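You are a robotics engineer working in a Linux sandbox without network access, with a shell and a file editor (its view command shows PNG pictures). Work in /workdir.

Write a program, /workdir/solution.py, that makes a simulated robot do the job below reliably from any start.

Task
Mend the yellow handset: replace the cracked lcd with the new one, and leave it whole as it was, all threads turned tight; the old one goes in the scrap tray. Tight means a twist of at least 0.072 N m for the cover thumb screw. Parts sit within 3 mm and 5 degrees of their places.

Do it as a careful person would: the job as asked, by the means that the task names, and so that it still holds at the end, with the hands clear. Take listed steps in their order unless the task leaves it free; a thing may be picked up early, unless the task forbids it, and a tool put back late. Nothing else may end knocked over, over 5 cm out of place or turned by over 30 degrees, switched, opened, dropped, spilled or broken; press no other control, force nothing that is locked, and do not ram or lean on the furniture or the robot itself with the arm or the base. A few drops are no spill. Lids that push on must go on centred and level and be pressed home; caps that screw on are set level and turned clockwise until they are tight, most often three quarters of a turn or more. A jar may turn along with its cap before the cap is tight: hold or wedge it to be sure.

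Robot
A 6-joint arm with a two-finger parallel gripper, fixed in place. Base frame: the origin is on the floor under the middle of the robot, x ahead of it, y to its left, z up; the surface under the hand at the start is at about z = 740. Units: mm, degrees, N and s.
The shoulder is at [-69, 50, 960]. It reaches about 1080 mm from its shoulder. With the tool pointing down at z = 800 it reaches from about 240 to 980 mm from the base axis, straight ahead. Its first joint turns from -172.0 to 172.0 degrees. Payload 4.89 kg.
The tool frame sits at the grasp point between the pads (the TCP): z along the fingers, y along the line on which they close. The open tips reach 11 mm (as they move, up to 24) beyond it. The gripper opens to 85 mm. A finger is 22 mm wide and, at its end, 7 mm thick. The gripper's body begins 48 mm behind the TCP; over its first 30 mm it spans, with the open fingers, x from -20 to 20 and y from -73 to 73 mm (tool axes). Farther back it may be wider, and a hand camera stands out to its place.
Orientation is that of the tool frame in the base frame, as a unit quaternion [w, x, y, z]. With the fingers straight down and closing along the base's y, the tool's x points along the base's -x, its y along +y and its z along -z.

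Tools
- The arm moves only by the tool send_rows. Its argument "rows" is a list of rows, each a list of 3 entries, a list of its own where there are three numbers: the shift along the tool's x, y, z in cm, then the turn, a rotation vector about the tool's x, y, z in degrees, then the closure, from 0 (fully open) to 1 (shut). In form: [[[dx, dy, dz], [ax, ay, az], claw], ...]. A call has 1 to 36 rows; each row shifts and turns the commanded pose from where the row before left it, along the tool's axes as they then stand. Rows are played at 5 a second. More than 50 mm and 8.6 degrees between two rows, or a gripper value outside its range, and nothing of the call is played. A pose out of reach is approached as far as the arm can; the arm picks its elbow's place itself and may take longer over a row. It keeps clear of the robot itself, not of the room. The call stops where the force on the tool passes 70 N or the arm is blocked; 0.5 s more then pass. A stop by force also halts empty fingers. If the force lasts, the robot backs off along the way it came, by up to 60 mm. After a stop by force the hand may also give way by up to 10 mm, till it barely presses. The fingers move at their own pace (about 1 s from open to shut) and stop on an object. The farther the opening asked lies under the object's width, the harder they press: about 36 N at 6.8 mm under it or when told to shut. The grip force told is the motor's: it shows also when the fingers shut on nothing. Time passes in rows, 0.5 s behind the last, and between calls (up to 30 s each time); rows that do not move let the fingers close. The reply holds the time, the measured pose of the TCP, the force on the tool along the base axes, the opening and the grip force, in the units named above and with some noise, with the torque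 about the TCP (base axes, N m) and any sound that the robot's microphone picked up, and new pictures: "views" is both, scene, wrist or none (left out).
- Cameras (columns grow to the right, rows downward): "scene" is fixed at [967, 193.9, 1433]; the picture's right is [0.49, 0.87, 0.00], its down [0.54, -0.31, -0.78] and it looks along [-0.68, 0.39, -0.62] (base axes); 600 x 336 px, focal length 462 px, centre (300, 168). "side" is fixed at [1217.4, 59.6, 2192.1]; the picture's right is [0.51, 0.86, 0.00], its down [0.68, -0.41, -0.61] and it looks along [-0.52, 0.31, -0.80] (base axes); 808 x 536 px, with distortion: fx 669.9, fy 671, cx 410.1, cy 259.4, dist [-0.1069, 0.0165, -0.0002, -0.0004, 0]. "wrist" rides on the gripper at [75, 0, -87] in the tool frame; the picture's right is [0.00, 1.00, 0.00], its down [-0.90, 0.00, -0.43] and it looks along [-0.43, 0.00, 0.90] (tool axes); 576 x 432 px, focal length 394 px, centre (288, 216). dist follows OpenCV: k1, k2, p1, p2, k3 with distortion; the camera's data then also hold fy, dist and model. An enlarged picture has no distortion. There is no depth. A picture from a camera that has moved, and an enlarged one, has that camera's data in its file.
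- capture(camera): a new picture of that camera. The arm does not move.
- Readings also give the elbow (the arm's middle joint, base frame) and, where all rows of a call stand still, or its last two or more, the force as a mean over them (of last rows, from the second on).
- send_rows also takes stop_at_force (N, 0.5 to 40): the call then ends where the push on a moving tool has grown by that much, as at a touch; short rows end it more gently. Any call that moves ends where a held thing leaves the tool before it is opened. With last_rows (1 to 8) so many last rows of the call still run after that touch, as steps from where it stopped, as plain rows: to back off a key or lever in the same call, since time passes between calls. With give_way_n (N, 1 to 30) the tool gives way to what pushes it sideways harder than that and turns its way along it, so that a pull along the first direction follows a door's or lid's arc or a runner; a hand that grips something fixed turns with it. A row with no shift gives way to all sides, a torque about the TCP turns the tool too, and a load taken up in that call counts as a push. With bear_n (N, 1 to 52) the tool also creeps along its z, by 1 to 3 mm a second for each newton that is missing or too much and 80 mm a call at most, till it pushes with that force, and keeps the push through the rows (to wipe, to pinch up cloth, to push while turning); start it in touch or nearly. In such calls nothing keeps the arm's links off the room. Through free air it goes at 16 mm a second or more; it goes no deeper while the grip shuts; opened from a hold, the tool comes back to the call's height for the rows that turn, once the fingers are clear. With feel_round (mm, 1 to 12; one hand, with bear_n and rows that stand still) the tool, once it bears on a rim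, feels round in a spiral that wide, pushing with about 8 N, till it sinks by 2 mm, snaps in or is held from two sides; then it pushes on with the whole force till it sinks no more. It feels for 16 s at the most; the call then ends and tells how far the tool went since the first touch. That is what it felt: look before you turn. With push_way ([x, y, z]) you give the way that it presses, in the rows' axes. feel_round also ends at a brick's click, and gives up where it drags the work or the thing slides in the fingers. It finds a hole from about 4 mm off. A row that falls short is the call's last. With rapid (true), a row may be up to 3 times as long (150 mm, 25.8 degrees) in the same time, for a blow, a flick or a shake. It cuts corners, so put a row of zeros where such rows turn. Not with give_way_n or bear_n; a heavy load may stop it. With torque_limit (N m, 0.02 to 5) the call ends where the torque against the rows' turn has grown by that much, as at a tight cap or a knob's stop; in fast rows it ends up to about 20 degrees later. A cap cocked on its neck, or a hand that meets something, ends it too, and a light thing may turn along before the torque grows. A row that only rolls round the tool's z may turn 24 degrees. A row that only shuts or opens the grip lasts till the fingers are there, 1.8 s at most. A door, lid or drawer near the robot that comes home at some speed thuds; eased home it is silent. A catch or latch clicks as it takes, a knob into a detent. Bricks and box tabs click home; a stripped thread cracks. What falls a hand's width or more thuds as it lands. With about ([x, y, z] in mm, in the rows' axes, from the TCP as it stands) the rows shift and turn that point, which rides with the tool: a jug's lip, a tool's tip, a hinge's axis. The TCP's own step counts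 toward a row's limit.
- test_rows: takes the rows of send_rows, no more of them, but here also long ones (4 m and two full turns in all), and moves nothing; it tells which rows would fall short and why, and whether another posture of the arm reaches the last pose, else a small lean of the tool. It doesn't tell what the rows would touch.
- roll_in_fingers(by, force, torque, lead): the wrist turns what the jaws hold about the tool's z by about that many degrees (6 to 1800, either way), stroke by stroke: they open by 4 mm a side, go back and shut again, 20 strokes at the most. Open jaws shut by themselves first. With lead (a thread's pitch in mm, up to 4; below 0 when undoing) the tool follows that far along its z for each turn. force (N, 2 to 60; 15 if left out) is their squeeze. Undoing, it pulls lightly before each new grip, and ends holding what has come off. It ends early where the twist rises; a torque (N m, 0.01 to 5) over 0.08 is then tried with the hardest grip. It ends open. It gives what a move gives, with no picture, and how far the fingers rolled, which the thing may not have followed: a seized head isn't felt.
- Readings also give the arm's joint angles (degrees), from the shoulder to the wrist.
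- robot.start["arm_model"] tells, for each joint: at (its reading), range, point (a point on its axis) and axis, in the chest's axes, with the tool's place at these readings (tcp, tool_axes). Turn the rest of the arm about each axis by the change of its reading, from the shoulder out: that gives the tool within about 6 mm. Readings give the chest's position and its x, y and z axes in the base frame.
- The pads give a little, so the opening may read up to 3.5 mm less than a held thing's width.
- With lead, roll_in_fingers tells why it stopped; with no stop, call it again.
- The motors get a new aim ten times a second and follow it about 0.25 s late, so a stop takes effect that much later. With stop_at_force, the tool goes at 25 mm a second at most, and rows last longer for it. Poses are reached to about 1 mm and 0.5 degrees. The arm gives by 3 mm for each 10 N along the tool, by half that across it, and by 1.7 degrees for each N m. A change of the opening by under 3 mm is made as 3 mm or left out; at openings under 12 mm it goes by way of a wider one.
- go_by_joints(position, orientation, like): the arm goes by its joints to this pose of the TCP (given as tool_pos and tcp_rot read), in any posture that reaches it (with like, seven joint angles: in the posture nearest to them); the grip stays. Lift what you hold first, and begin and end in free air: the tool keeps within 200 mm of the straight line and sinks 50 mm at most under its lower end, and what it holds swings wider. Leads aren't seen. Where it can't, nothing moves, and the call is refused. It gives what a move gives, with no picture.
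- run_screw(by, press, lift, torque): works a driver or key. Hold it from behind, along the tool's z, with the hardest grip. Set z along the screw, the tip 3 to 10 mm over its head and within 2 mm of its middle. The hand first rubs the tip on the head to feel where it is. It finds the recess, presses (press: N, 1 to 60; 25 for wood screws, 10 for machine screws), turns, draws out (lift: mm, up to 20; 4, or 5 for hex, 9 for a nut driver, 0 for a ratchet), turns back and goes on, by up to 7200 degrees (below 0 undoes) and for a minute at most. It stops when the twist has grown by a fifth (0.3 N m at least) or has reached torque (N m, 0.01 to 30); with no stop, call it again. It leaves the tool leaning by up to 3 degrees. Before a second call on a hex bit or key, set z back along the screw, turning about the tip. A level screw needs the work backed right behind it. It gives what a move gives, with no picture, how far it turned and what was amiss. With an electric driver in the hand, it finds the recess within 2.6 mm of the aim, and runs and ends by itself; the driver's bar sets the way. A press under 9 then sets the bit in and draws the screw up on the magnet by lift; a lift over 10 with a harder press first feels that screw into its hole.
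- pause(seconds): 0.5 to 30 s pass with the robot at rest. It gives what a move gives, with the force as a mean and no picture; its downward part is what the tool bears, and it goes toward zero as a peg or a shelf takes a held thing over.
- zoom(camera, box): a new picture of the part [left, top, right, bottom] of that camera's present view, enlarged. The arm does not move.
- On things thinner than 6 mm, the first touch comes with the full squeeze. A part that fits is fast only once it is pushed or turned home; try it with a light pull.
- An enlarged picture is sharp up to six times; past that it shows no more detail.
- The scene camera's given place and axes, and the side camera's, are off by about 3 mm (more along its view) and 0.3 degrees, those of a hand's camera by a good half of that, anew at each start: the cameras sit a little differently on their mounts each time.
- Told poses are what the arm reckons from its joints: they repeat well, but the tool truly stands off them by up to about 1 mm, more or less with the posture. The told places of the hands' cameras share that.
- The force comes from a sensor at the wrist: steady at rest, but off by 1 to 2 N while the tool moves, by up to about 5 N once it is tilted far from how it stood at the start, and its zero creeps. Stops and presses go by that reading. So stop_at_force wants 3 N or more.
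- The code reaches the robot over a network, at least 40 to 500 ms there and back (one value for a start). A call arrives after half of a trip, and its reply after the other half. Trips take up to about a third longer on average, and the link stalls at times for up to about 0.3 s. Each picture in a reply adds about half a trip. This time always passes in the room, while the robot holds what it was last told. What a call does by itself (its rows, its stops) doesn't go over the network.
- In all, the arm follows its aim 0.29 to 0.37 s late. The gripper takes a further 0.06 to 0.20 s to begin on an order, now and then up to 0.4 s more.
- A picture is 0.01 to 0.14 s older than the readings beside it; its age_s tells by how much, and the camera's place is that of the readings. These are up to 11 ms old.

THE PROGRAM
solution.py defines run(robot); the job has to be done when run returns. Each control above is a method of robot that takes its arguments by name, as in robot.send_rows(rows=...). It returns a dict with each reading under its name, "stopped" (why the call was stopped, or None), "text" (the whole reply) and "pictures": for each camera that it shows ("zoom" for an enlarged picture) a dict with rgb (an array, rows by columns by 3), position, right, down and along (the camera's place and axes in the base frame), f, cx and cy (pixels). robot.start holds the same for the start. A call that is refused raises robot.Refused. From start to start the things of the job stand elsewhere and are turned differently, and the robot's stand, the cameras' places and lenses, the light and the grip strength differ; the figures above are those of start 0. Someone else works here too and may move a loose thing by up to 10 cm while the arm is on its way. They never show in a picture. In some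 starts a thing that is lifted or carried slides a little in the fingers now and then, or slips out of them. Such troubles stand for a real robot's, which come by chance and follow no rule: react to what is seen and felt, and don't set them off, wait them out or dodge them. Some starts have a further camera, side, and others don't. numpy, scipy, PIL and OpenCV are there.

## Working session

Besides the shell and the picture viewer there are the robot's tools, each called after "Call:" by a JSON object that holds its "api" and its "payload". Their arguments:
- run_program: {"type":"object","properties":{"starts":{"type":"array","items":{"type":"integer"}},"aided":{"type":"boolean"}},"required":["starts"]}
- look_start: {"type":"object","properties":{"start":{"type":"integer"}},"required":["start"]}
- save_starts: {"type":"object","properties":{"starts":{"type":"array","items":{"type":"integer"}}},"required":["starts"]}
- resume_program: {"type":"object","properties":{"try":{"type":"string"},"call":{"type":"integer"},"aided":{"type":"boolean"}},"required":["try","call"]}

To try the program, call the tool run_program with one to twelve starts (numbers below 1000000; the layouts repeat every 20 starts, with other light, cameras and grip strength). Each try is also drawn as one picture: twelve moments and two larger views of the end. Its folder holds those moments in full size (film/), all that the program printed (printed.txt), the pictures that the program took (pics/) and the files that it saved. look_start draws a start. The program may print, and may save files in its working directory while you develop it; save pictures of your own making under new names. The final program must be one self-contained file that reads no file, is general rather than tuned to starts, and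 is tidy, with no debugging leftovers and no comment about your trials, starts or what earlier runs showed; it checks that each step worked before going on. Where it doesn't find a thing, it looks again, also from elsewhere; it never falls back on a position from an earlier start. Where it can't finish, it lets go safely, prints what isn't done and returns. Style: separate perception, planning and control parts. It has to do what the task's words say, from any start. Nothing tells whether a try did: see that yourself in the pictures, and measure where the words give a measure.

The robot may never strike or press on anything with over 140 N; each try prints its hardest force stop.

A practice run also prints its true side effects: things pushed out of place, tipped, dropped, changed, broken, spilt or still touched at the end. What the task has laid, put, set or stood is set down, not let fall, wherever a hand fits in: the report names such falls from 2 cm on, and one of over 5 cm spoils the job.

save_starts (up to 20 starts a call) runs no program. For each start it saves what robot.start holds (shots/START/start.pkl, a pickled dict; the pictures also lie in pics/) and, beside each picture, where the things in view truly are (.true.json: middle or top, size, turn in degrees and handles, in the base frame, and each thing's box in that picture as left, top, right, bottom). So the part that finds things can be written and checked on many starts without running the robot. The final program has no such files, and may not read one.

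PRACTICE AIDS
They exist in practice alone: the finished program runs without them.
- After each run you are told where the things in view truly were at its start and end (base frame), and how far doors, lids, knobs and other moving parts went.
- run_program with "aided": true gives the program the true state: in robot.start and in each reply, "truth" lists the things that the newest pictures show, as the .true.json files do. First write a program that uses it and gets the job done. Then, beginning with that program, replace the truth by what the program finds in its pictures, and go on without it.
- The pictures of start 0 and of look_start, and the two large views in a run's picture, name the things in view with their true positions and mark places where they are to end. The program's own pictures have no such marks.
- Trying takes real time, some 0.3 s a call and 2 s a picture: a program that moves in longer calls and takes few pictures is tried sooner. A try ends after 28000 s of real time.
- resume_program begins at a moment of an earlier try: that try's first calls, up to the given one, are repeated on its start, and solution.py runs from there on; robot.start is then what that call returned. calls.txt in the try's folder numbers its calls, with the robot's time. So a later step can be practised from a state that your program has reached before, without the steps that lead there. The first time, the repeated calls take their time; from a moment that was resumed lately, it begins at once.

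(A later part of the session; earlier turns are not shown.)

```bash
cd /workdir && cat dev/src/f_job*
```

```text
# ======================================================================================
# The job
# ======================================================================================

SURVEY_POINTS = ((-120, -30), (170, -10), (0, -130), (-220, 60), (290, 40), (0, 110), (200, -160), (-200, -160))

ROLL_LIMIT = 165.0      # of the last joint, either way
TIGHT = 0.072           # N m


class Hands:
    """Finding, picking up and setting down: the skills that the steps of the job share."""

    def __init__(self, robot):
        self.arm = Arm(robot)
        self.kinematics = self.arm.kinematics
        self.cameras = Cameras(robot, self.arm)
        self.bench = None
        self.load = None    # the thing in the fingers
        self.held = None    # its pose in the tool's frame
        self.fumbles = 0    # attempts in a row that did not get hold of a flat thing

    # ---- getting about

    def lowest_point(self, tool):
        points = hand_points(self.arm.gap)
        if self.load:
            points = np.r_[points, apply(self.held, self.load.hull)]
        return apply(tool, points)[:, 2].min()

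    def travel(self, target):
        """Go to a pose, over everything that stands along the way."""
        start = self.arm.aim
        radius = 50 if self.load and self.load.size[0] < 70 else 80
        floor = self.bench.ceiling(start, target, radius, self.load) + (HEADROOM if self.load else 20)
        ends = [raised(pose, max(0.0, floor - self.lowest_point(pose))) for pose in (start, target)]
        self.arm.go(*ends, target, pace=STEADY if self.load else BRISK)

    def clear_above(self, tool):
        """The pose straight above this one at which the hand and its load pass over all near it."""
        radius = 50 if self.load and self.load.size[0] < 70 else 80
        floor = self.bench.ceiling(tool, tool, radius, self.load) + HEADROOM
        return raised(tool, max(0.0, floor - self.lowest_point(tool)))

    def look_at(self, point, height, yaw, sideways=0.0):
        tool = plan_look(self.kinematics, point, height, yaw, sideways, self.bench)
        if tool is None:
            return None
        if not self.load:
            self.arm.claw = 0.0
        self.travel(tool)
        return self.cameras.view()

    def along_handset(self):
        """The yaw along the handset that leaves the last joint the most room."""
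        def roll(yaw):
            joints = self.kinematics.solve(level(apply(self.bench.handset, (0, 0, 100)), yaw) @ DOWN)
            return np.inf if joints is None else abs(joints[6]) + (yaw != yaws[0]) * 120
        yaws = [yaw_of(self.bench.handset) + turn for turn in (0, 180)]
        return min(yaws, key=roll)

    # ---- finding

    def spot(self, view, thing, point):
        """Rough poses in the workplace at which a view from high above seems to show a thing."""
        return [pose for pose in search(view, thing, point, 300) if self.bench.within_workplace(pose)]

    def survey(self, turn=0):
        """Look over the bench from one place after another, and note bare table and fittings.
        Yields each view with the point in its middle."""
        bench = self.bench
        for x, y in SURVEY_POINTS:
            point = apply(bench.handset, (x, y, 0))
            view = self.look_at(point, 280, self.along_handset() + turn)
            if view is None:
                continue
            bench.note_bare_table(view)
            for thing in set(FITTINGS) - set(bench.poses):
                found = best_fit(thing, self.spot(view, thing, point), [view], SAME_PLANE)
                if found is not None:
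                    bench.poses[thing] = found.pose
            yield view, point

    def look_closely(self, thing, pose):
        """Views of a thing from its left and from its right."""
        yaw = self.along_handset()
        if thing not in FITTINGS:
            yaw = min((yaw_of(pose) + turn for turn in (0, 180)), key=lambda other: abs(wrap(other - yaw)))
        views = [self.look_at(apply(pose, (0, 0, thing.face)), 105, yaw, side) for side in (-40, 40)]
        return [view for view in views if view is not None]

    def measure(self, thing, guess):
        """Look closely for a thing at or near the guess; its pose, or None."""
        views = self.look_closely(thing, guess)
        if not views:
            return None
        slack = SAME_PLANE if thing in FITTINGS else ANY_POSE
        found = fit(thing, guess, views, slack)
        if merit(found) > 0.8 and max(offset(thing, found.pose, guess)) < 4:
            return self.come_to_rest(thing, found.pose, views)
        for rough in [pose for view in views for pose in search(view, thing, place_of(guess), 130, least=0.4)][:4]:
            if np.linalg.norm(rough[:2, 3] - guess[:2, 3]) > 15:
                views, guess = self.look_closely(thing, rough) or views, rough
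            found = best_fit(thing, [rough], views, slack) if thing in FITTINGS \
                else fit_anyhow(thing, rough, self.bench.table, views)
            if found is not None:
                return self.come_to_rest(thing, found.pose, views)
        return None

    def come_to_rest(self, thing, pose, views):
        """A thing that is found as good as flat in its seat or on the table is taken to be just
        that. The loose things next to it are measured anew, as they may be in the fingers' way."""
        if thing in FITTINGS:
            return pose
        centre = (*pose[:2, 3], self.bench.table)
        for other in FITTINGS:
            guesses = [guess for view in views for guess in search(view, other, centre, 100, least=0.45)]
            known = self.bench.poses.get(other)
            if known is not None and np.linalg.norm(place_of(known) - centre) < 100:
                guesses.append(known)
            found = best_fit(other, guesses, views, SAME_PLANE)
            if found is not None:
                self.bench.poses[other] = found.pose
        floors = [(self.bench.seat(thing)[2, 3], FLUSH)] if thing.seat else []
        for height, within in floors + [(self.bench.table, 2 * FLUSH)]:
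            if offset(thing, pose, laid_flat(pose, height))[1] < within:
                return fit(thing, laid_flat(pose, height), views, SAME_PLANE).pose
        return pose

    def guesses(self, thing, last):
        """Where to look for a thing, and for which side of it: where it was last seen, then
        wherever its colours show on the bench."""
        for turn in (0, 60, -60):
            if last is not None:
                yield from ((side, last @ spin(z=turn)) for side in (thing, thing.reverse) if side)
            for view, point in self.survey(turn):
                yield from ((thing, pose) for pose in self.spot(view, thing, point))

    def locate(self, thing):
        """Find a thing and note where it is. Returns it as it lies: as itself or, if it is
        upside down, as its reverse."""
        poses = self.bench.poses
        for side, guess in self.guesses(thing, poses.get(thing, poses.get(thing.reverse))):
            pose = self.measure(side, guess)
            poses.pop(thing, None)
            poses.pop(thing.reverse, None)
            if pose is not None:
                poses[side] = pose
                return side
        raise Failure(f"the {thing.name} is not to be found")

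    def confirm(self, thing):
        """One more look from where the hand is, since loose things may get moved."""
        found = fit(thing, self.bench.poses[thing], [self.cameras.view()], SAME_PLANE)
        if found.support < 0.55 or offset(thing, found.pose, self.bench.poses[thing])[0] > 4:
            raise Setback(f"the {thing.name} is no longer where it was")
        self.bench.poses[thing] = found.pose
        return found.pose

    def feel_height(self, expected):
        """From above, touch what is expected at a height with the fingertips; its height, or None."""
        arm, reach = self.arm, tip_reach(PROBE_GAP)
        arm.claw = 1 - PROBE_GAP / FULL_GAP
        arm.go(at_height(arm.aim, expected + reach + 14))
        touched = arm.lower_to(expected + reach - 8, force=3.5, creep=20)
        height = arm.tool[2, 3] - reach
        arm.rise(HOVER)
        return height if touched else None

    # ---- picking up and setting down

    def take_hold(self, thing, grip, tool, squeeze=7, within=2.5):
        """From straight behind a tool pose, bring the open fingers there and shut them."""
        arm = self.arm
        arm.go(tool @ shift(z=-14), pace=2 * SLOW, within=CLOSELY)
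        arm.feel(14 * tool[:3, 2], force=4)
        if place_of(inv(arm.tool) @ tool)[2] > 2.0:
            raise Setback(f"the fingers met something on their way to the {thing.name}")
        if not arm.grasp(grip.width, squeeze, within):
            raise Setback(f"the fingers did not get hold of the {thing.name}")
        x, _, z = place_of(inv(arm.tool) @ tool)
        return shift(x, 0, z) @ inv(grip.tool)

    def pick(self, thing, grip):
        self.arm.claw = 1 - grip.opening / FULL_GAP
        self.travel(self.bench.poses[thing] @ grip.tool @ shift(z=-HOVER))
        self.fumbles += 1
        self.held = self.take_hold(thing, grip, self.confirm(thing) @ grip.tool)
        self.load = thing
        self.lift_clear()
        self.fumbles = 0
        self.check_load()

    def lift_clear(self):
        if not self.arm.draw_up_to(self.clear_above(self.arm.aim)[2, 3]):
            name = self.load.name
            self.arm.lower_to(self.arm.aim[2, 3] - 30, force=4, creep=30)
            self.let_go()
            raise Setback(f"the {name} is caught")

    def check_load(self):
        """See how the load lies in the fingers now."""
        if self.load in LAYERS + LCDS:
            self.held = fit_held(self.load, self.held, self.cameras.view())

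    def carry_over(self, place):
        """Bring the load to right above a place; returns the tool pose that puts it there."""
        for stop in self.bench.plan_route(self.load, self.held, self.arm.aim @ self.held, place):
            self.travel(self.clear_above(stop @ inv(self.held)))
        self.check_load()
        return place @ inv(self.held)

    def let_go(self):
        """Open the fingers, note where the load stays behind, and draw the hand away."""
        arm = self.arm
        if self.load:
            self.bench.poses[self.load] = arm.tool @ self.held
        self.load = None
        arm.jaws(min(FULL_GAP, arm.gap + 11))
        arm.go(arm.aim @ shift(z=-HOVER), pace=STEADY / 2)

    def set_down(self, place):
        """Lower the load at a place till it, or the fingers, rest on the floor there."""
        arm, thing = self.arm, self.load
        floor = self.bench.floor_under([place_of(place)], without=thing)[0]
        tool = self.carry_over(place)
        arm.go(self.clear_above(tool), pace=SLOW)
        height = tool[2, 3] + floor - self.lowest_point(tool)
        arm.lower_to(height - 5, force=3.5, creep=11)
        if arm.tool[2, 3] > height + 3.5:
            self.lift_clear()
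            return False
        self.let_go()
        if thing not in SCREWS:
            self.bench.poses[thing] = laid_flat(self.bench.poses[thing], floor)
        return True

    def lay_on_table(self):
        """Set the load down on a free spot: a flat thing level, a screw as it is held."""
        lie = self.held if self.load not in SCREWS else shift(*place_of(self.held)) @ DOWN
        for _ in range(4):
            spot = self.bench.plan_spot(self.load, lie, self.arm.tool @ lie)
            if self.set_down(spot @ inv(lie) @ self.held):
                return
            self.bench.note_obstacle(spot, self.load.size[0] / 2)
        raise Failure(f"the {self.load.name} cannot be set down")

    def shove(self, thing):
        """Slide a thing away from what hems it in, with the tips of the shut fingers."""
        arm, shove = self.arm, self.bench.plan_shove(thing, self.along_handset())
        if shove is None:
            raise Failure(f"there is no room for the fingers at the {thing.name}")
        arm.claw = 1 - PROBE_GAP / FULL_GAP
        self.travel(raised(shove.tool, HOVER))
        if arm.lower_to(shove.tool[2, 3] - 10 * shove.on_top, force=3.5, creep=25):
            arm.press(5, shove.way)
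        else:
            arm.feel(shove.way, force=5)
        self.bench.poses[thing] = shift(*(arm.tool - shove.tool)[:2, 3]) @ self.bench.poses[thing]
        arm.rise(HOVER)

    def grip_on(self, thing, to_seat=False):
        """The best grip on a thing; None where there is no room, or the fingers keep missing it."""
        pose = self.bench.poses[thing]
        if self.fumbles < 3 or self.bench.in_seat(thing, pose, 3.0, 3.5):
            return self.bench.plan_grip(thing, pose, self.along_handset(), to_seat)
        return None

    def pick_anyhow(self, thing):
        grip = self.grip_on(thing)
        if grip is None:
            self.fumbles = 0
            self.shove(thing)
            raise Setback(f"the {thing.name} had to be slid into the open first")
        self.pick(thing, grip)

    def move_to_table(self, thing):
        self.pick_anyhow(thing)
        self.lay_on_table()

    def turn_over(self, lcd):
        plan = self.bench.plan_turnover(lcd) if self.fumbles < 3 else None
        if plan is None:
            self.fumbles = 0
            return self.move_to_table(lcd)
        grip, place = plan
        self.pick(lcd, grip)
        self.set_down(place)


class Repair(Hands):
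    """The steps of the job. Each one looks first, so that it can be begun again."""

    def __init__(self, robot):
        super().__init__(robot)
        self.stowed = set()     # the screws that are in the stand

    def steps(self):
        yield "finding the handset", self.find_handset
        yield "looking over the bench", self.look_over_bench
        for screw in SCREWS:
            yield "taking out a thumb screw", lambda: self.take_out_screw(screw)
        for thing in LAYERS:
            yield f"taking off the {thing.name}", lambda: self.lay_aside(thing)
        yield "scrapping the old LCD", self.scrap_old_lcd
        for thing in STACK:
            yield f"fitting the {thing.name}", lambda: self.put_in(thing)
        for screw in SCREWS:
            yield "putting in a thumb screw", lambda: self.put_in_screw(screw)

    # ---- before the work

    def handset_candidates(self):
        """Places where the cameras see something like the back cover, be it only a picture of it."""
        centre = (300, 450, NOMINAL_TABLE + COVER.seat[2])
        for camera in self.cameras.fixed + ["wrist"]:
            yield from search(self.cameras.view(camera), COVER, centre, 650, least=0.5)
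        for bearing in range(0, 121, 30):
            point = apply(spin(z=bearing), (680, 0, centre[2]))
            high = plan_look(self.kinematics, point, 300, bearing)
            if high is not None:
                self.arm.go(high)
                yield from search(self.cameras.view(), COVER, point, 300, least=0.5)

    def find_handset(self):
< truncated lines 326-369 >
...or self.bench.on_jig(lcd, pose) or np.linalg.norm(stand[:2, 3] - pose[:2, 3]) < 75:
            self.move_to_table(lcd)

    # ---- the layers of the handset

    def lay_aside(self, thing):
        self.move_to_table(self.locate(thing))
        self.press_home()

    def press_home(self):
        """If the handset was pulled out of the jig's clips, press it back by its posts."""
        arm = self.arm
        for post in POSTS * arm.popped:
            arm.claw = 1.0
            self.travel(level(apply(self.bench.handset, (post, 0, POST_TOP + HOVER + 10)), self.along_handset()) @ DOWN)
            if arm.lower_to(arm.aim[2, 3] - HOVER, force=3.5, creep=20):
                arm.press(25)
            arm.rise(HOVER)
        arm.popped = False

    def scrap_old_lcd(self):
        self.locate(TRAY)
        lcd = self.locate(OLD_LCD)
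        if self.bench.in_tray(self.bench.poses[lcd]):
            return
        self.pick_anyhow(lcd)
        if not self.set_down(self.bench.plan_scrap_place(lcd, self.held, yaw_of(self.arm.tool @ self.held))):
            raise Setback("the old LCD met something above the tray's floor")
        if not self.bench.in_tray(self.bench.poses[self.locate(OLD_LCD)]):
            raise Setback("the old LCD is not in the tray")

    def put_in(self, thing):
        if self.locate(thing) is not thing:
            self.turn_over(thing.reverse)
            raise Setback(f"the {thing.name} lay upside down")
        if self.bench.in_seat(thing, self.bench.poses[thing]):
            return
        grip = self.grip_on(thing, to_seat=True)
        if grip is None:
            self.move_to_table(thing)
            raise Setback(f"the {thing.name} had to be laid flat first")
        self.pick(thing, grip)
        if not self.insert(self.bench.seat(thing)):
            if thing is not STACK[0]:
                self.put_in(STACK[STACK.index(thing) - 1])
            raise Setback(f"the {thing.name} did not go into its seat")
        self.let_go()
        if self.locate(thing) is not thing or not self.bench.in_seat(thing, self.bench.poses[thing]):
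            raise Setback(f"the {thing.name} is not down in its seat")

    def insert(self, place):
        """Feel the load into a place that it fits closely. If it won't go, it is laid on the table."""
        for turn in (0, 0.4, -0.4):
            if self.arm.feel_in(self.carry_over(place @ spin(z=turn))):
                return True
            self.lift_clear()
        self.lay_on_table()
        return False

    # ---- the thumb screws

    def upright(self, point, roll):
        """A screw's pose with its tip at a point, such that the usual grip on it has the last
        joint at the given angle."""
        grip = usual_grip(SCREWS[0], 0).tool
        return self.kinematics.with_roll(point + place_of(grip), roll) @ inv(grip)

    def grip_screw(self, screw, point, roll):
        grip = usual_grip(screw, 0)
        tool = self.upright(point, roll) @ grip.tool
        self.arm.claw = 1 - grip.opening / FULL_GAP
        self.travel(raised(tool, HOVER))
        self.held = self.take_hold(screw, grip, tool)

    def release_screw(self, screw, roll):
        """Let go of a screw that stands in a hole, and turn the last joint to an angle."""
        self.arm.jaws(usual_grip(screw, 0).opening)
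        self.arm.roll_to(roll)

    def regrip_screw(self, screw):
        if not self.arm.grasp(screw.size[1], squeeze=screw.size[1]):
            raise Setback("the fingers did not get hold of the screw")
        self.held = shift(x=-self.held[0, 3]) @ self.held

    def on_post(self, screw):
        return self.load is not screw and self.bench.in_seat(screw, self.bench.poses[screw], height=2 * SCREW_TRAVEL)

    def feel_screw(self, screw, roll):
        """Touch the head of a screw on its post; how much higher it stands than when tight."""
        seat = self.bench.seat(screw)
        top = apply(seat, (0, 0, screw.size[2]))
        self.travel(self.kinematics.with_roll(top + (0, 0, 45), roll))
        height = self.feel_height(top[2])
        if height is None:
            raise Failure("a thumb screw is missing from its post")
        self.bench.poses[screw] = raised(seat, height - top[2])
        return height - top[2]

    def screwed_out(self, screw):
        """How much higher the screw in the fingers stands than when tight."""
        return (self.arm.aim @ self.held)[2, 3] - self.bench.seat(screw)[2, 3]

    def hole(self, screw):
        """Where the tip of a screw is when it stands in its hole of the stand."""
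        stand = self.bench.poses[STAND]
        along = STAND_HOLES[SCREWS.index(screw)] * np.sign(stand[:3, 0] @ self.bench.handset[:3, 0])
        return apply(stand, (along, 0, STAND.size[2] - SCREW_SHANK))

    def unscrew(self, screw):
        arm = self.arm
        self.feel_screw(screw, ROLL_LIMIT)
        self.grip_screw(screw, place_of(self.bench.poses[screw]), ROLL_LIMIT)
        for _ in range(12):
            threaded = self.screwed_out(screw) < SCREW_TRAVEL - 0.5
            arm.roll_to(-ROLL_LIMIT, lead=SCREW_PITCH * threaded)
            if not threaded:
                turned = arm.aim
                if not arm.feel((0, 0, 3.5), force=4.5):
                    self.load = screw
                    return self.lift_clear()
                arm.follow([turned])
            self.release_screw(screw, ROLL_LIMIT)
            self.regrip_screw(screw)
        raise Failure("a thumb screw does not come off its thread")

    def insert_screw(self, point, roll, holed):
        """Bring the screw's tip to a point in a hole. As it may have slid in the fingers, the tip
        first touches the top of the holed thing, beside the hole."""
        arm, frame = self.arm, self.bench.poses[holed]
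        top = frame[2, 3] + holed.size[2]
        tool = self.carry_over(at_height(self.upright(point + 9 * frame[:3, 1], roll), top))
        if not arm.lower_to(tool[2, 3] - 5, force=3.5, creep=14):
            raise Setback(f"the screw did not meet the {holed.name}")
        slide = (arm.tool @ self.held)[2, 3] - top
        if slide > 1.0:
            self.held = shift(z=slide) @ self.held
        if not self.insert(self.upright(point, roll)):
            raise Setback(f"the screw did not go into the {holed.name}")

    def stow_screw(self, screw):
        """Put the screw in the fingers into its hole of the stand."""
        self.carry_over(self.upright(self.hole(screw), -140))
        self.confirm(STAND)
        self.insert_screw(self.hole(screw), -140, STAND)
        self.let_go()
        self.stowed.add(screw)

    def take_out_screw(self, screw):
        self.locate(STAND)
        if self.on_post(screw):
            self.unscrew(screw)
        if self.load is screw:
            self.stow_screw(screw)
        else:
            self.retrieve(screw)

    def fetch_screw(self, screw):
        """Take a screw from the stand. Two grips at right angles centre it in the fingers."""
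        if screw not in self.stowed:
            self.retrieve(screw)
        self.locate(STAND)
        self.stowed.remove(screw)
        self.grip_screw(screw, self.hole(screw), -50)
        self.release_screw(screw, -140)
        self.regrip_screw(screw)
        self.load = screw
        self.lift_clear()

    def put_in_screw(self, screw):
        seat = self.bench.seat(screw)
        if self.on_post(screw):
            self.feel_screw(screw, -ROLL_LIMIT)
            self.grip_screw(screw, place_of(self.bench.poses[screw]), -ROLL_LIMIT)
        else:
            if self.load is not screw:
                self.fetch_screw(screw)
            self.insert_screw(apply(seat, (0, 0, SCREW_TRAVEL)), -ROLL_LIMIT, COVER)
            self.load, self.bench.poses[screw] = None, raised(seat, SCREW_TRAVEL)
        self.run_down(screw)
        self.tighten(screw)
        self.let_go()
        if self.feel_screw(screw, self.arm.joints[6]) > 1.3:
            self.unscrew(screw)
            raise Setback("the screw got tight before it was down")

    def centre_on_post(self, screw):
        """Bring the open fingers to the usual grip on the screw that they have just let go of."""
        grip = usual_grip(screw, 0).tool
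        point = place_of(raised(self.bench.seat(screw), self.screwed_out(screw)) @ grip)
        self.arm.go(shift(*point - place_of(self.arm.aim)) @ self.arm.aim, within=CLOSELY)
        self.held = inv(grip)

    def run_down(self, screw):
        """Turn the screw in till it begins to bear."""
        for stroke in range(12):
            if self.arm.roll_to(ROLL_LIMIT, lead=SCREW_PITCH * (self.screwed_out(screw) > 0), torque_limit=0.07):
                return
            self.release_screw(screw, -ROLL_LIMIT)
            if stroke == 0:
                self.centre_on_post(screw)
            self.regrip_screw(screw)
        raise Setback("the screw turns without getting tight")

    def tighten(self, screw):
        """Turn on in small steps till the twist stays, also with the wrist at rest."""
        arm = self.arm
        self.release_screw(screw, -100)
        self.centre_on_post(screw)
        idle = arm.resting_twist()
        self.regrip_screw(screw)
        twists = [0.0, 0.0]
        for _ in range(25):
            arm.roll_to(arm.joints[6] + 8)
            twists.append(arm.twist - idle)
            if min(twists[-1], np.median(twists[-3:])) >= 1.4 * TIGHT:
                return
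        if np.mean(twists[-8:]) < TIGHT:
            raise Setback("the screw does not get tight")

    # ---- a thumb screw that has fallen

    def sight_screws(self, screw, radius, yaw):
        """Go over the bench piece by piece, outward from where a screw was last known to be,
        and yield the places where its head seems to be."""
        bench = self.bench
        last = level(apply(bench.poses[screw], (0, 0, SCREW_HEAD)), yaw_of(bench.handset))
        ticks = np.arange(-radius, radius + 1, 50)
        pieces = [bench.resting_places(screw, point, 26)
                  for point in apply(last, sorted(lattice(ticks, ticks, [0]), key=np.linalg.norm))
                  if bench.within_workplace(shift(*point))]
        while pieces:
            view = self.look_at(pieces[0].mean(0), 190, yaw)
            shown = [i for i, places in enumerate(pieces) if view is not None and view.shows(places, 7)]
            sightings = []
            for i in shown:
                sightings.append(seek_screw(self.cameras.enlarged(view, pieces[i], 12), pieces[i]))
                if sightings[-1].score > 0.66:
                    break
            pieces = [places for i, places in enumerate(pieces) if i and i not in shown[:len(sightings)]]
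            sightings.sort(key=lambda sighting: -sighting.score)
            yield from (sighting.centre for sighting in sightings if sighting.score > 0.53)

    def measure_screw(self, screw, head):
        """Look closely at a place; the pose of the screw whose head is there, or None."""
        views = []
        for turn, side in ((0, -40), (0, 40), (90, 0)):
            view = self.look_at(head, 90, self.along_handset() + turn, side)
            if view is not None:
                views.append(self.cameras.enlarged(view, head[None], 20))
        score, pose = fit_screw(views, head) if len(views) > 1 else (0.0, None)
        return self.bench.settled(screw, pose) if score > 0.61 else None

    def find_screw(self, screw):
        for radius, turn in ((100, 0), (200, 90), (400, 0), (400, -90)):
            for head in self.sight_screws(screw, radius, self.along_handset() + turn):
                pose = self.measure_screw(screw, head)
                if pose is not None:
                    self.bench.poses[screw] = pose
                    return pose
        raise Failure("a thumb screw has fallen and is not to be found")

    def pick_fallen(self, screw, grip, within):
        tool = self.bench.poses[screw] @ grip.tool
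        self.arm.claw = 1 - grip.opening / FULL_GAP
        self.travel(tool @ shift(z=-HOVER))
        self.held = self.take_hold(screw, grip, tool, grip.width, within)
        self.load = screw
        self.lift_clear()

    def retrieve(self, screw):
        """Find a screw that has fallen, and turn it up step by step till it stands in its hole."""
        bench = self.bench
        for _ in range(10):
            self.locate(STAND)
            pose, hole = self.find_screw(screw), self.hole(screw)
            if slant_of(pose) < 15 and np.linalg.norm(place_of(pose) - hole) < 3:
                bench.poses[screw] = shift(*hole)
                self.stowed.add(screw)
                return
            plan = bench.plan_turn(screw, hole)
            if plan is None:
                grip = bench.plan_plain_grip(screw)
                if grip is None:
                    raise Failure("there is no room for the fingers at a fallen thumb screw")
                self.pick_fallen(screw, grip, within=grip.width - 7)
                self.lay_on_table()
                continue
            bench.poses[screw], grip, place = plan
            self.pick_fallen(screw, grip, within=2.5)
            if slant_of(place) > 1:
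                self.set_down(place)
            elif self.insert(place):
                self.let_go()
        raise Failure("a fallen thumb screw cannot be stood up again")

    # ---- when a step goes wrong

    def make_safe(self):
        """Get the hand clear of the work, and set down what it holds, unless that is a screw
        in line with the fingers."""
        if self.load and self.arm.holding:
            self.lift_clear()
            if self.load not in SCREWS or slant_of(self.held) < 178 or abs(self.held[0, 3]) > 2:
                self.lay_on_table()
            return
        if self.load:
            self.bench.poses[self.load] = laid_flat(self.arm.tool @ self.held, self.bench.table)
            self.load = None
        with suppress(Setback):
            self.let_go()

    def persist(self, name, step):
        for attempt in range(14):
            try:
                if attempt:
                    self.make_safe()
                return step()
            except Setback as trouble:
                print(f"While {name}: {trouble}.")
        raise Failure("it went wrong again and again")

    def withdraw(self):
        """Leave the work with empty fingers, whatever state it is in."""
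        with suppress(Failure, Setback):
            self.make_safe()
        with suppress(Setback):
            if self.load:
                self.arm.lower_to(self.bench.table, force=4, creep=60)
                self.let_go()
        with suppress(Setback):
            self.arm.rise(80)


def run(robot):
    repair = Repair(robot)
    for name, step in repair.steps():
        try:
            repair.persist(name, step)
        except (Failure, robot.Refused) as trouble:
            print(f"Not done, from {name} on: {trouble}.")
            break
    else:
        print("The handset is mended.")
    repair.withdraw()
```

```bash
cd /workdir && cat dev/src/d_planning.py
```

```text
# ======================================================================================
# Planning
# ======================================================================================

HEADROOM = 7.0      # between what is carried and what it passes over
HOVER = 30.0        # from where the hand makes its last approach
MOST_LEAN = 36.0    # of the hand, from straight down
LOWEST_WRIST = NOMINAL_TABLE + 130      # keeps the links behind the hand over all on the bench
TOPPLES = 106.0     # an LCD that is tipped so far falls on its other side
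PROBE_GAP = 8.0     # of the fingers, when their tips are to feel or press
GATE = (165, -105)  # in the handset's frame: this far along and then aside, a layer is clear of the jig
FLUSH = 2.1         # a thing that is seen within this of a height lies there

Grip = namedtuple("Grip", "tool width opening")     # the tool's pose in the thing's frame
Shove = namedtuple("Shove", "tool way on_top")      # from this pose, by this level way


class Kinematics:
    """Tells which poses the arm reaches in its present posture, and with which joint angles."""

    def __init__(self, start, tool):
        model = start["arm_model"]
        chest = np.array(start["chest axes"], float)
        self.points = np.array(model["point"]) @ chest + start["chest position"]
        self.axes = np.array(model["axis"]) @ chest
        self.home, self.tool = np.array(model["at"], float), tool
        margins = np.array([3, 3, -1, 8, 3, 3, 5])
        self.low, self.high = np.array(model["range"], float).T + [margins, -margins]
        self.low[1] = -7.0      # an upper arm that leans farther back meets the robot's stand

    def bearing(self, tool):
        x, y, _ = place_of(tool) - self.points[0]
        return np.degrees(np.arctan2(y, x))

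    def forward(self, joints):
        """The tool's pose, and the points and axes of the joints."""
        motion, points, axes = np.eye(4), [], []
        for point, axis, angle in zip(self.points, self.axes, joints - self.home):
            points.append(apply(motion, point))
            axes.append(motion[:3, :3] @ axis)
            motion = motion @ shift(*point) @ spin(*(axis * angle)) @ shift(*-point)
        return motion @ self.tool, np.array(points), np.array(axes)

    def solve(self, tool):
        lever = 300.0
        joints = self.home.copy()
        swing = wrap(self.bearing(tool) - self.bearing(self.tool))
        joints[[0, 6]] += swing, swing - yaw_of(tool) + yaw_of(self.tool)
        for _ in range(20):
            pose, points, axes = self.forward(joints)
            error = np.r_[place_of(tool) - place_of(pose), lever * np.radians(turn_of(tool @ inv(pose)))]
            if np.linalg.norm(error) < 0.5:
                joints[6] = wrap(joints[6])
                in_range = np.all((joints > self.low) & (joints < self.high))
                return joints if in_range and points[4:6, 2].min() > LOWEST_WRIST else None
            slopes = np.c_[np.cross(axes, place_of(pose) - points), lever * axes].T
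            step = np.degrees(slopes.T @ np.linalg.solve(slopes @ slopes.T + 25 * np.eye(6), error))
            joints += step / max(1.0, np.abs(step).max() / 20)
        return None

    def reaches(self, *tools, elbow=0.0):
        """Whether all the poses are reached with the elbow bent by at least so much."""
        return all(joints is not None and joints[3] >= elbow for joints in map(self.solve, tools))

    def with_roll(self, point, roll):
        """The tool straight down at a point, with its last joint at the given angle."""
        for yaw in (0, 180):
            joints = self.solve(level(point, yaw) @ DOWN)
            if joints is not None:
                return level(point, yaw + joints[6] - roll) @ DOWN
        raise Failure("a place that has to be worked at is out of reach")


@lru_cache
def hand_points(*gaps):
    """Points that fill the fingers at these gaps and outline hand, wrist and camera."""
    points = [lattice([-20, 0, 20], np.linspace(-73, 73, 15), [-48]), lattice([-45, 45], [-45, 45], [-120, -250]),
              lattice([55, 75, 95], [-25, 0, 25], [-76]), lattice([105], [-25, 0, 25], [-98])]
    for gap in gaps:
        sections = finger_sections(gap)
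        for height in (0, 3, 6, 10, 15, 20, 26, 32, 38, 45, 52):
            z = sections[0, 0] - height
            half, inner, outer = (np.interp(-z, -sections[:, 0], column) for column in sections.T[1:])
            ys = np.linspace(inner, outer, 3)
            points.append(lattice(np.linspace(-half, half, 7), np.r_[ys, -ys], [z]))
    return np.concatenate(points)


def usual_grip(thing, turn, along=0.0):
    width = thing.size[1]
    tool = shift(along, 0, thing.bite + tip_reach(width)) @ spin(z=turn) @ DOWN
    return Grip(tool, width, width + 11)


def grip_choices(thing, to_seat):
    """Ways to take a flat thing by two opposite sides, each with a cost. Those to_seat leave
    the fingers room in the handset."""
    length, width, _ = thing.size
    turns = (0, 180) if to_seat or length > 70 else (0, 90, 180, 270)
    alongs = (0, -4, 4) if to_seat else (0, -4, 4, -8, 8, -13, 13, -18, 18, -26, 26, -35, 35, -45, 45)
    pitches = (0,) if to_seat else (0, -10, 10, -20, 20, -30, 30)
    bites = {thing.bite} | {b for b in (-4, -2, 0, 0.7, 1.5, 2.5, 4.5, 6.5) if b > thing.bite or not to_seat}
    pad = lattice(np.arange(-10.5, 11), [0], np.arange(0.25, 16, 0.5))
    for turn, along, pitch, bite in itertools.product(turns, alongs, pitches, bites):
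        across = length if turn % 180 else width
        tips = spin(z=turn) @ shift(along, 0, bite) @ spin(y=pitch)
        contact = 0.5 * thing.contains(apply(tips, pad + (0, across / 2 - 0.5, 0))).sum()
        if contact < 38:
            continue
        cost = 0.3 * abs(along) + 0.2 * abs(pitch) + 0.3 * abs(bite - thing.bite) \
            + 0.15 * max(0, 90 - contact) + (2 if turn % 180 else 0)
        tool = tips @ shift(z=tip_reach(across)) @ DOWN
        yield cost, Grip(tool, across, across + 11)
        yield cost + 3, Grip(tool, across, across + 6)


def turning_grips(screw, slant, goal, clearance):
    """Ways to take a fallen screw across its head so that the hand can turn it from its slant
    to the goal, each with a cost. There the fingertips must be so much higher than its lowest point."""
    width = screw.size[1]
    core = lattice([0], [0], np.arange(SCREW_SHANK + 0.25, screw.size[2], 0.5))
    ups = np.array([spin(y=angle)[2, :3] for angle in (slant, goal)]).T
    floors = (screw.hull @ ups).min(0) + (0.8, clearance)
    for lean in np.linspace(-MOST_LEAN, MOST_LEAN, 19):
        steepest = max(abs(lean), abs(lean - slant + goal))
        frame = shift(z=SCREW_HEAD) @ spin(y=lean - slant)
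        for x, depth in itertools.product(range(-12, 13), np.arange(0, 10, 0.5)) if steepest <= MOST_LEAN else ():
            tips = frame @ shift(x, 0, -depth)
            along, _, up = apply(inv(tips), core).T
            contact = 0.5 * np.sum((np.abs(along) < 9) & (up > 1.2))    # well inside the pad
            spare = (apply(tips, [(-11, 0, 0), (11, 0, 0)]) @ ups - floors).min()
            if contact >= 3 and spare >= 0:
                cost = 0.1 * (steepest + abs(x)) - min(contact, 7.5) - min(spare, 1.0)
                for turn in (0, 180):
                    yield cost, Grip(tips @ shift(z=tip_reach(width)) @ spin(z=turn) @ DOWN, width, width + 11)


def plain_grips(screw, pose):
    """Ways to take a fallen screw from straight above, however it lies, each with a cost."""
    head = apply(pose, (0, 0, SCREW_HEAD))
    for yaw, x, depth in itertools.product(range(0, 360, 15), (0, -3, 3, -6, 6), (3.5, 5.5, 2)):
        askew = abs(spin(z=yaw)[:3, 1] @ pose[:3, 2])
        width = screw.size[1] + 8 * askew
        tool = level(head, yaw) @ shift(x, 0, tip_reach(width) - depth) @ DOWN
        cost = 0.3 * abs(x) + abs(depth - 3.5) + 6 * min(askew, 1.3 - askew)
        yield cost, Grip(inv(pose) @ tool, width, width + 7)


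class Bench:
    """What is known of the workplace, and the plans that follow from it."""

    CELL = 4.0
    XS, YS = np.arange(-400, 401, CELL), np.arange(-320, 121, CELL)

    def __init__(self, kinematics, handset):
        self.kinematics, self.handset = kinematics, handset
        self.poses = {thing: self.seat(thing) for thing in (*SCREWS, *LAYERS, OLD_LCD)}
        self.cells = apply(handset, lattice(self.XS, self.YS, [0])).reshape(len(self.XS), -1, 3)
        self.bare = np.zeros(self.cells.shape[:2], bool)

    @property
    def table(self):
        return self.handset[2, 3]

    def seat(self, thing):
        return self.handset @ shift(*thing.seat)

    def in_seat(self, thing, pose, sideways=2.0, height=FLUSH):
        return thing.seat is not None and all(np.less(offset(thing, pose, self.seat(thing)), (sideways, height)))

    def in_tray(self, pose):
        corners = apply(inv(self.poses[TRAY]) @ pose, OLD_LCD.corners)
        return np.all(np.abs(corners[:, :2]) < np.array(TRAY.size[:2]) / 2) and corners[:, 2].min() < TRAY_FLOOR + 5

    def on_jig(self, thing, pose):
        """Whether a thing in that pose is on the jig, or right beside it."""
        x, y, _ = np.abs(apply(inv(self.handset) @ pose, thing.outline)).T
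        return np.maximum(x - 88, y - 42).min() < 15

    def within_workplace(self, pose):
        """The things of this job lie neither on the leaflet nor in the next workplace."""
        x, y, _ = place_of(inv(self.handset) @ pose)
        return abs(x) < 440 and -330 < y < 250

    def note_bare_table(self, view):
        self.bare |= view.sample(view.colours, self.cells) == TABLE

    def note_obstacle(self, pose, radius):
        self.bare &= np.linalg.norm(self.cells[..., :2] - pose[:2, 3], axis=-1) > radius

    def solids(self, without=None):
        """All known obstacles, as frames with a box in each."""
        found = [(self.handset, box) for box in JIG_BOXES]
        found += [(self.handset, (x - 3.5, x + 3.5, -3.5, 3.5, 0, POST_TOP)) for x in POSTS]
        return found + [(pose, box) for thing, pose in self.poses.items() if thing is not without
                        for box in thing.solids]

    def is_bare(self, points):
        cells = (apply(inv(self.handset), points)[:, :2] - (self.XS[0], self.YS[0])) / self.CELL
        i, j = cells.round().astype(int).clip(0, np.array(self.bare.shape) - 1).T
        return self.bare[i, j]

    def toward_leaflet(self, points):
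        """For each point, the nearest y at which the leaflet's foot could stand without touching it."""
        _, y, z = apply(inv(self.handset), points).T
        return y - LEAFLET_SLOPE * z

    def rooms(self, points, without=None):
        """How much room each of the points has to the sides; negative if it is inside something."""
        before = np.concatenate([apply(pose, thing.hull) for thing, pose in self.poses.items()
                                 if thing is not LONG_REST])
        rooms = max(LEAFLET_FOOT, self.toward_leaflet(before).max()) - self.toward_leaflet(points)
        rooms[points[:, 2] < self.table - 0.2] = -1.0
        for frame, box in self.solids(without):
            local = apply(inv(frame), points)
            outside = np.maximum(box[0:4:2] - local[:, :2], local[:, :2] - box[1:4:2]).max(1)
            rooms = np.minimum(rooms, np.where(local[:, 2] < box[5] + 0.5, outside, np.inf))
        return rooms

    def room(self, points, without=None):
        return self.rooms(points, without).min()

    def ceiling(self, start, end, radius, without=None):
        """The height of the tallest thing near the straight way between two poses."""
        way = np.linspace(place_of(start), place_of(end), 25)
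        top = self.table + 15
        for frame, box in self.solids(without):
            local = apply(inv(frame), way)[:, :2]
            if np.maximum(box[0:4:2] - local, local - box[1:4:2]).max(1).min() < radius:
                top = max(top, apply(frame, lattice(box[:2], box[2:4], box[4:]))[:, 2].max())
        return top

    def floor_under(self, points, without=None):
        """The height of the table, or of what stands level on it, at each of the points."""
        heights = np.full(len(points), self.table)
        for frame, (x0, x1, y0, y1, _, top) in self.solids(without):
            x, y, _ = apply(inv(frame), points).T
            over = (x > x0) & (x < x1) & (y > y0) & (y < y1)
            heights[over] = np.maximum(heights[over], frame[2, 3] + top)
        return heights

    def resting_places(self, screw, point, radius):
        """Where around a point the head of a fallen screw may lie."""
        ticks = np.arange(-radius, radius + 0.1)
        places = point + lattice(ticks, ticks, [0]) @ self.handset[:3, :3].T
        places[:, 2] = self.floor_under(places, without=screw) + 7
        other = next(apply(self.poses[other], (0, 0, SCREW_HEAD)) for other in SCREWS if other is not screw)
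        return places[np.linalg.norm((places - other)[:, :2], axis=1) > 12]

    def settled(self, screw, pose):
        """A screw that is seen about as low as what lies under it is taken to rest on that."""
        hull = apply(pose, screw.hull)
        gap = hull[:, 2].min() - self.floor_under(apply(pose, [(0, 0, SCREW_HEAD)]), without=screw)[0]
        return raised(pose, -gap) if abs(gap) < 1.5 else pose

    def fits(self, thing, grip, pose):
        """Whether the hand can come to, and go from, a grip on the thing in that pose."""
        tool = pose @ grip.tool
        return self.room(apply(tool, hand_points(grip.width, grip.opening)), without=thing) > 1.5 \
            and self.kinematics.reaches(tool, tool @ shift(z=-HOVER), raised(tool, 60))

    def plan_turn(self, screw, hole):
        """A grip on a fallen screw and a place for it that is a step nearer to upright in its
        hole: from its top onto its side, from there onto its tip and rim, and then into the hole."""
        pose = self.poses[screw]
        slant = slant_of(pose)
        if slant < 2 * MOST_LEAN - 4:
            goal, clearance, point = 0.0, 5.0, hole + (0, 0, 2.5)
        else:
            goal, clearance = (LEANING + 2, 0.8) if slant < 2 * MOST_LEAN + LEANING else (slant - 70, -3.0)
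            point = place_of(self.plan_spot(screw, inv(usual_grip(screw, 0).tool), pose))
            point[2] += max(0.0, -clearance) + 0.5 - apply(spin(y=goal), screw.hull)[:, 2].min()
        rolls = range(0, 360, 45) if tilt_of(pose) < 8 else (0,)
        places = [level(point, heading) @ spin(y=goal) for heading in range(0, 360, 20)]
        grips = sorted(turning_grips(screw, slant, goal, clearance), key=lambda choice: choice[0])
        for (_, grip), roll in itertools.product(grips[:400], rolls):
            if self.fits(screw, grip, pose @ spin(z=roll)):
                yaw = yaw_of(pose @ spin(z=roll) @ grip.tool)
                places.sort(key=lambda place: abs(wrap(yaw_of(place @ grip.tool) - yaw))
                            - 200 * (place @ grip.tool)[:3, 2] @ self.handset[:3, 1])
                for place in places:
                    if self.fits(screw, grip, place):
                        return pose @ spin(z=roll), grip, place
        return None

    def plan_plain_grip(self, screw):
        choices = sorted(plain_grips(screw, self.poses[screw]), key=lambda choice: choice[0])
        return next((grip for _, grip in choices if self.fits(screw, grip, self.poses[screw])), None)

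    def plan_grip(self, thing, pose, yaw, to_seat=False):
        """The best grip on a thing for a hand that now has this yaw, or None."""
        def effort(grip):
            tool = pose @ grip.tool
            return 0.1 * tilt_of(tool) + 0.005 * abs(wrap(yaw_of(tool) - yaw))

        def feasible(grip):
            tool = pose @ grip.tool
            needed = [tool, tool @ shift(z=-HOVER)] + ([self.seat(thing) @ grip.tool] if to_seat else [])
            return tilt_of(tool) < MOST_LEAN + 2 and self.kinematics.reaches(*needed)

        if self.in_seat(thing, pose, 3.0, 3.5):
            choices = [(0, usual_grip(thing, turn)) for turn in (0, 180)]
        else:
            choices = []
            for cost, grip in grip_choices(thing, to_seat):
                room = self.room(apply(pose @ grip.tool, hand_points(grip.width, grip.opening)), without=thing)
                if room > 1.0:
                    choices.append((cost + 2 * max(0.0, 4 - room), grip))
        choices.sort(key=lambda choice: choice[0] + effort(choice[1]))
        return next((grip for _, grip in choices if feasible(grip)), None)

    def ways_into_open(self, thing):
        """For each direction, the best level way by which to slide a thing, with its cost."""
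        pose = self.poses[thing]
        body = apply(raised(pose, 1.0), thing.outline)
        shadow = body * (1, 1, 0) + (0, 0, self.table + 1)
        least = min(0.0, self.room(body, without=thing)) - 3
        overhang = self.rooms(shadow, without=thing) > 0
        for heading in yaw_of(pose) + np.arange(0, 360, 15):
            ways = []
            for length in range(15, 106, 15):
                way = place_of(spin(z=heading) @ shift(length))
                rooms = self.rooms(shadow + way, without=thing)
                blocked = self.room(body + way, without=thing) < least or np.any(rooms[overhang] < -2)
                rooms = rooms.clip(-5, 20) - 10 * ~self.is_bare(shadow + way)
                ways.append((0.04 * length + 4 * blocked - rooms.mean() - 0.5 * rooms.min(), heading, way))
                if blocked:
                    break
            yield min(ways, key=lambda choice: choice[0])

    def shoving_places(self, thing, heading):
        """Places for the fingertips to slide a thing from, each with a cost: on its top, if that
        gives them a hold, or behind it."""
        pose = self.poses[thing]
        frame = level((*pose[:2, 3], self.table), heading)
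        if tilt_of(pose) < 15 and frame[:3, 0] @ pose[:3, 2] < 0.15:
            for x, y in itertools.product((0, -0.3, 0.3), (0, -0.25, 0.25)):
                yield 5 * (abs(x) + abs(y)), level(apply(pose, np.multiply((x, y, 1), thing.size)), heading), True
        x0, x1, y0, y1, _, wall = thing.solids[0]
        top = apply(inv(frame) @ pose, lattice(np.linspace(x0, x1, 45), np.linspace(y0, y1, 20), [wall]))
        for y, height in itertools.product(range(-48, 49, 6), (1.5, 7.5, 15, 25)):
            ahead = top[np.abs(top[:, 1] - y) < 13]
            if np.any(ahead[np.abs(ahead[:, 1] - y) < 5, 2] > height + 3):
                yield 1 + 0.1 * (abs(y) + height), frame @ shift(ahead[:, 0].min() - 15, y, height), False

    def plan_shove(self, thing, yaw):
        """For a thing that the fingers cannot get hold of: how their tips slide it into the open."""
        hand, shoves = hand_points(PROBE_GAP), []
        for cost, heading, way in self.ways_into_open(thing):
            for (extra, tips, on_top), turn in itertools.product(self.shoving_places(thing, heading), (0, 180)):
                tool = tips @ shift(z=tip_reach(PROBE_GAP)) @ spin(z=turn) @ DOWN
                shoves.append((cost + extra + 0.005 * abs(wrap(heading + turn - yaw)), Shove(tool, way, on_top)))
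        for _, shove in sorted(shoves, key=lambda choice: choice[0]):
            tools = [shift(*share * shove.way) @ shove.tool for share in np.linspace(0, 1, 7)]
            if all(self.room(apply(tool, hand), without=thing) > 1.5 for tool in tools) \
                    and self.kinematics.reaches(tools[0], tools[-1], raised(tools[0], 60)):
                return shove
        return None

    def plan_turnover(self, lcd):
        """A slanting grip on an LCD that lies on the table, and a place where it stands on its
        edge, tipped so far that it falls on its other side."""
        pose = self.poses[lcd]
        if offset(lcd, pose, laid_flat(pose, self.table))[1] > 0.5:
            return None
        spot = place_of(self.plan_spot(lcd, inv(usual_grip(lcd, 0).tool), pose))
        for pitch, turn, roll in itertools.product((40, 50, 60), (0, 180, 90, 270), (0, 180)):
            across = lcd.size[0 if turn % 180 else 1]
            tips = spin(z=turn) @ shift(z=0.3) @ spin(y=pitch) @ shift(x=-11)
            grip = Grip(tips @ shift(z=tip_reach(across)) @ spin(z=roll) @ DOWN, across, across + 11)
            tipped = spin(y=-TOPPLES) @ spin(z=-turn)
            point = spot - (0, 0, apply(tipped, lcd.corners)[:, 2].min())
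            for swing in sorted(range(-180, 180, 20), key=abs) if self.fits(lcd, grip, pose) else ():
                place = level(point, yaw_of(pose) + turn + swing) @ tipped
                if self.fits(lcd, grip, place):
                    return grip, place
        return None

    def gate(self, thing, held):
        """The two places by which a layer leaves the jig, and comes back. It passes the jig's edge
        lengthwise, so that it cannot roll over there if it should slip."""
        for end in (-1, 1):
            places = [self.handset @ shift(end * GATE[0], y, 20) for y in (0, GATE[1])]
            if thing in LAYERS and self.kinematics.reaches(*(raised(place, height) @ inv(held)
                                                             for place in places for height in (0, 40))):
                return places
        return []

    def plan_route(self, thing, held, start, end):
        """The places by which a thing goes from one pose to another."""
        leaves, arrives = self.on_jig(thing, start), self.on_jig(thing, end)
        if leaves == arrives:
            return [end]
        return self.gate(thing, held)[::1 if leaves else -1] + [end]

    def footprints(self, solids, thing, margins):
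        """The cells where the thing, lying along the handset, comes within margins of the solids."""
        taken = np.zeros(self.bare.shape, np.uint8)
        for frame, (x0, x1, y0, y1, _, _) in solids:
            x, y, _ = np.moveaxis(apply(inv(frame), self.cells), -1, 0)
            taken |= (x > x0) & (x < x1) & (y > y0) & (y < y1)
        return self.widened(taken, thing, margins)

    def widened(self, cells, thing, margins):
        extent = [int((size + 2 * margin) / self.CELL) | 1 for size, margin in zip(thing.size, margins)]
        return cv2.dilate(cells, np.ones(extent, np.uint8)) > 0

    def plan_spot(self, thing, held, near):
        """A free, level place for a thing that is held so in the tool's frame: close by, and with
        little to carry it over. A layer leaves the nearest places to the layers under it."""
        margins = np.array([12 if thing.size[0] > 70 else 26, 26])
        unknown = cv2.morphologyEx((~self.bare).astype(np.uint8), cv2.MORPH_OPEN, np.ones((3, 3)))
        unknown[[0, -1]] = unknown[:, [0, -1]] = 1
        free = ~(self.widened(unknown, thing, margins) | self.footprints(self.solids(thing), thing, margins + 12))
        under = self.footprints(self.solids(thing), thing, (4, 4))
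        near = [near, *self.gate(thing, held)][-1]
        here = np.unravel_index(np.linalg.norm(self.cells - place_of(near), axis=-1).argmin(), free.shape)
        ends = np.argwhere(free)
        ways = np.linspace(np.broadcast_to(here, ends.shape), ends, 20).round().astype(int)
        costs = np.linalg.norm(ends - here, axis=1) * (1 + 4 * under[ways[..., 0], ways[..., 1]].mean(0))
        for _ in LAYERS[LAYERS.index(thing) + 1:] if thing in LAYERS and len(ends) else ():
            apart = np.abs(ends - ends[costs.argmin()]) * self.CELL
            costs += 1000 * np.all(apart < thing.size[:2] + margins + 20, axis=1)
        yaws = sorted((yaw_of(self.handset) + turn for turn in (0, 180)),
                      key=lambda yaw: abs(wrap(yaw - yaw_of(near))))
        for (i, j), yaw in itertools.product(ends[np.argsort(costs)][::2], yaws):
            spot = level(self.cells[i, j], yaw)
            if self.kinematics.reaches(spot @ inv(held), raised(spot @ inv(held), 130), elbow=30):
                return spot
        raise Failure(f"there is no free spot for the {thing.name}")

    def plan_scrap_place(self, lcd, held, yaw):
        """Where in the tray the held LCD goes; it leans only if the tray is hard to reach."""
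        tray, hand = self.poses[TRAY], hand_points(40, 52)
        shifts = sorted(itertools.product((0, -10, 10, -20, 20), repeat=2), key=lambda s: np.hypot(*s))
        turns = sorted((0, 90, 180, 270), key=lambda turn: abs(wrap(yaw_of(tray) + turn - yaw)))
        outward = spin(z=self.kinematics.bearing(tray))
        for lean, (x, y), turn in itertools.product((0, 6, 12, 18), shifts, turns):
            place = shift(*apply(tray, (x, y, TRAY_FLOOR))) @ outward @ spin(y=-lean) \
                @ inv(outward) @ spin(z=yaw_of(tray) + turn)
            points = np.r_[apply(place, lcd.corners), apply(place @ inv(held), hand)]
            lift = self.table + TRAY_FLOOR - points[:, 2].min()
            tool = raised(place, lift) @ inv(held)
            if self.room(points + (0, 0, lift + 1), without=lcd) > 4 \
                    and self.kinematics.reaches(tool, raised(tool, 60)):
                return raised(place, lift)
        raise Failure("there is no place in the scrap tray that the hand can reach")


def plan_look(kinematics, point, height, yaw, sideways=0.0, bench=None):
    """A tool pose from which the hand camera has the point in the middle of its picture,
    with a yaw as near to the given one as the arm and the leaflet allow."""
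    for share, turn in itertools.product((1, 0.8, 1.4, 2), (0, 30, -30, 60, -60, 90, -90, 135, -135, 180)):
        ahead = 75 - 0.45 * (share * height + 87)
        tool = level(point, yaw + turn) @ shift(ahead, sideways, share * height) @ DOWN
        if (bench is None or bench.toward_leaflet(place_of(tool)) < LEAFLET_FOOT - 60) and kinematics.reaches(tool):
            return tool
    return None
```

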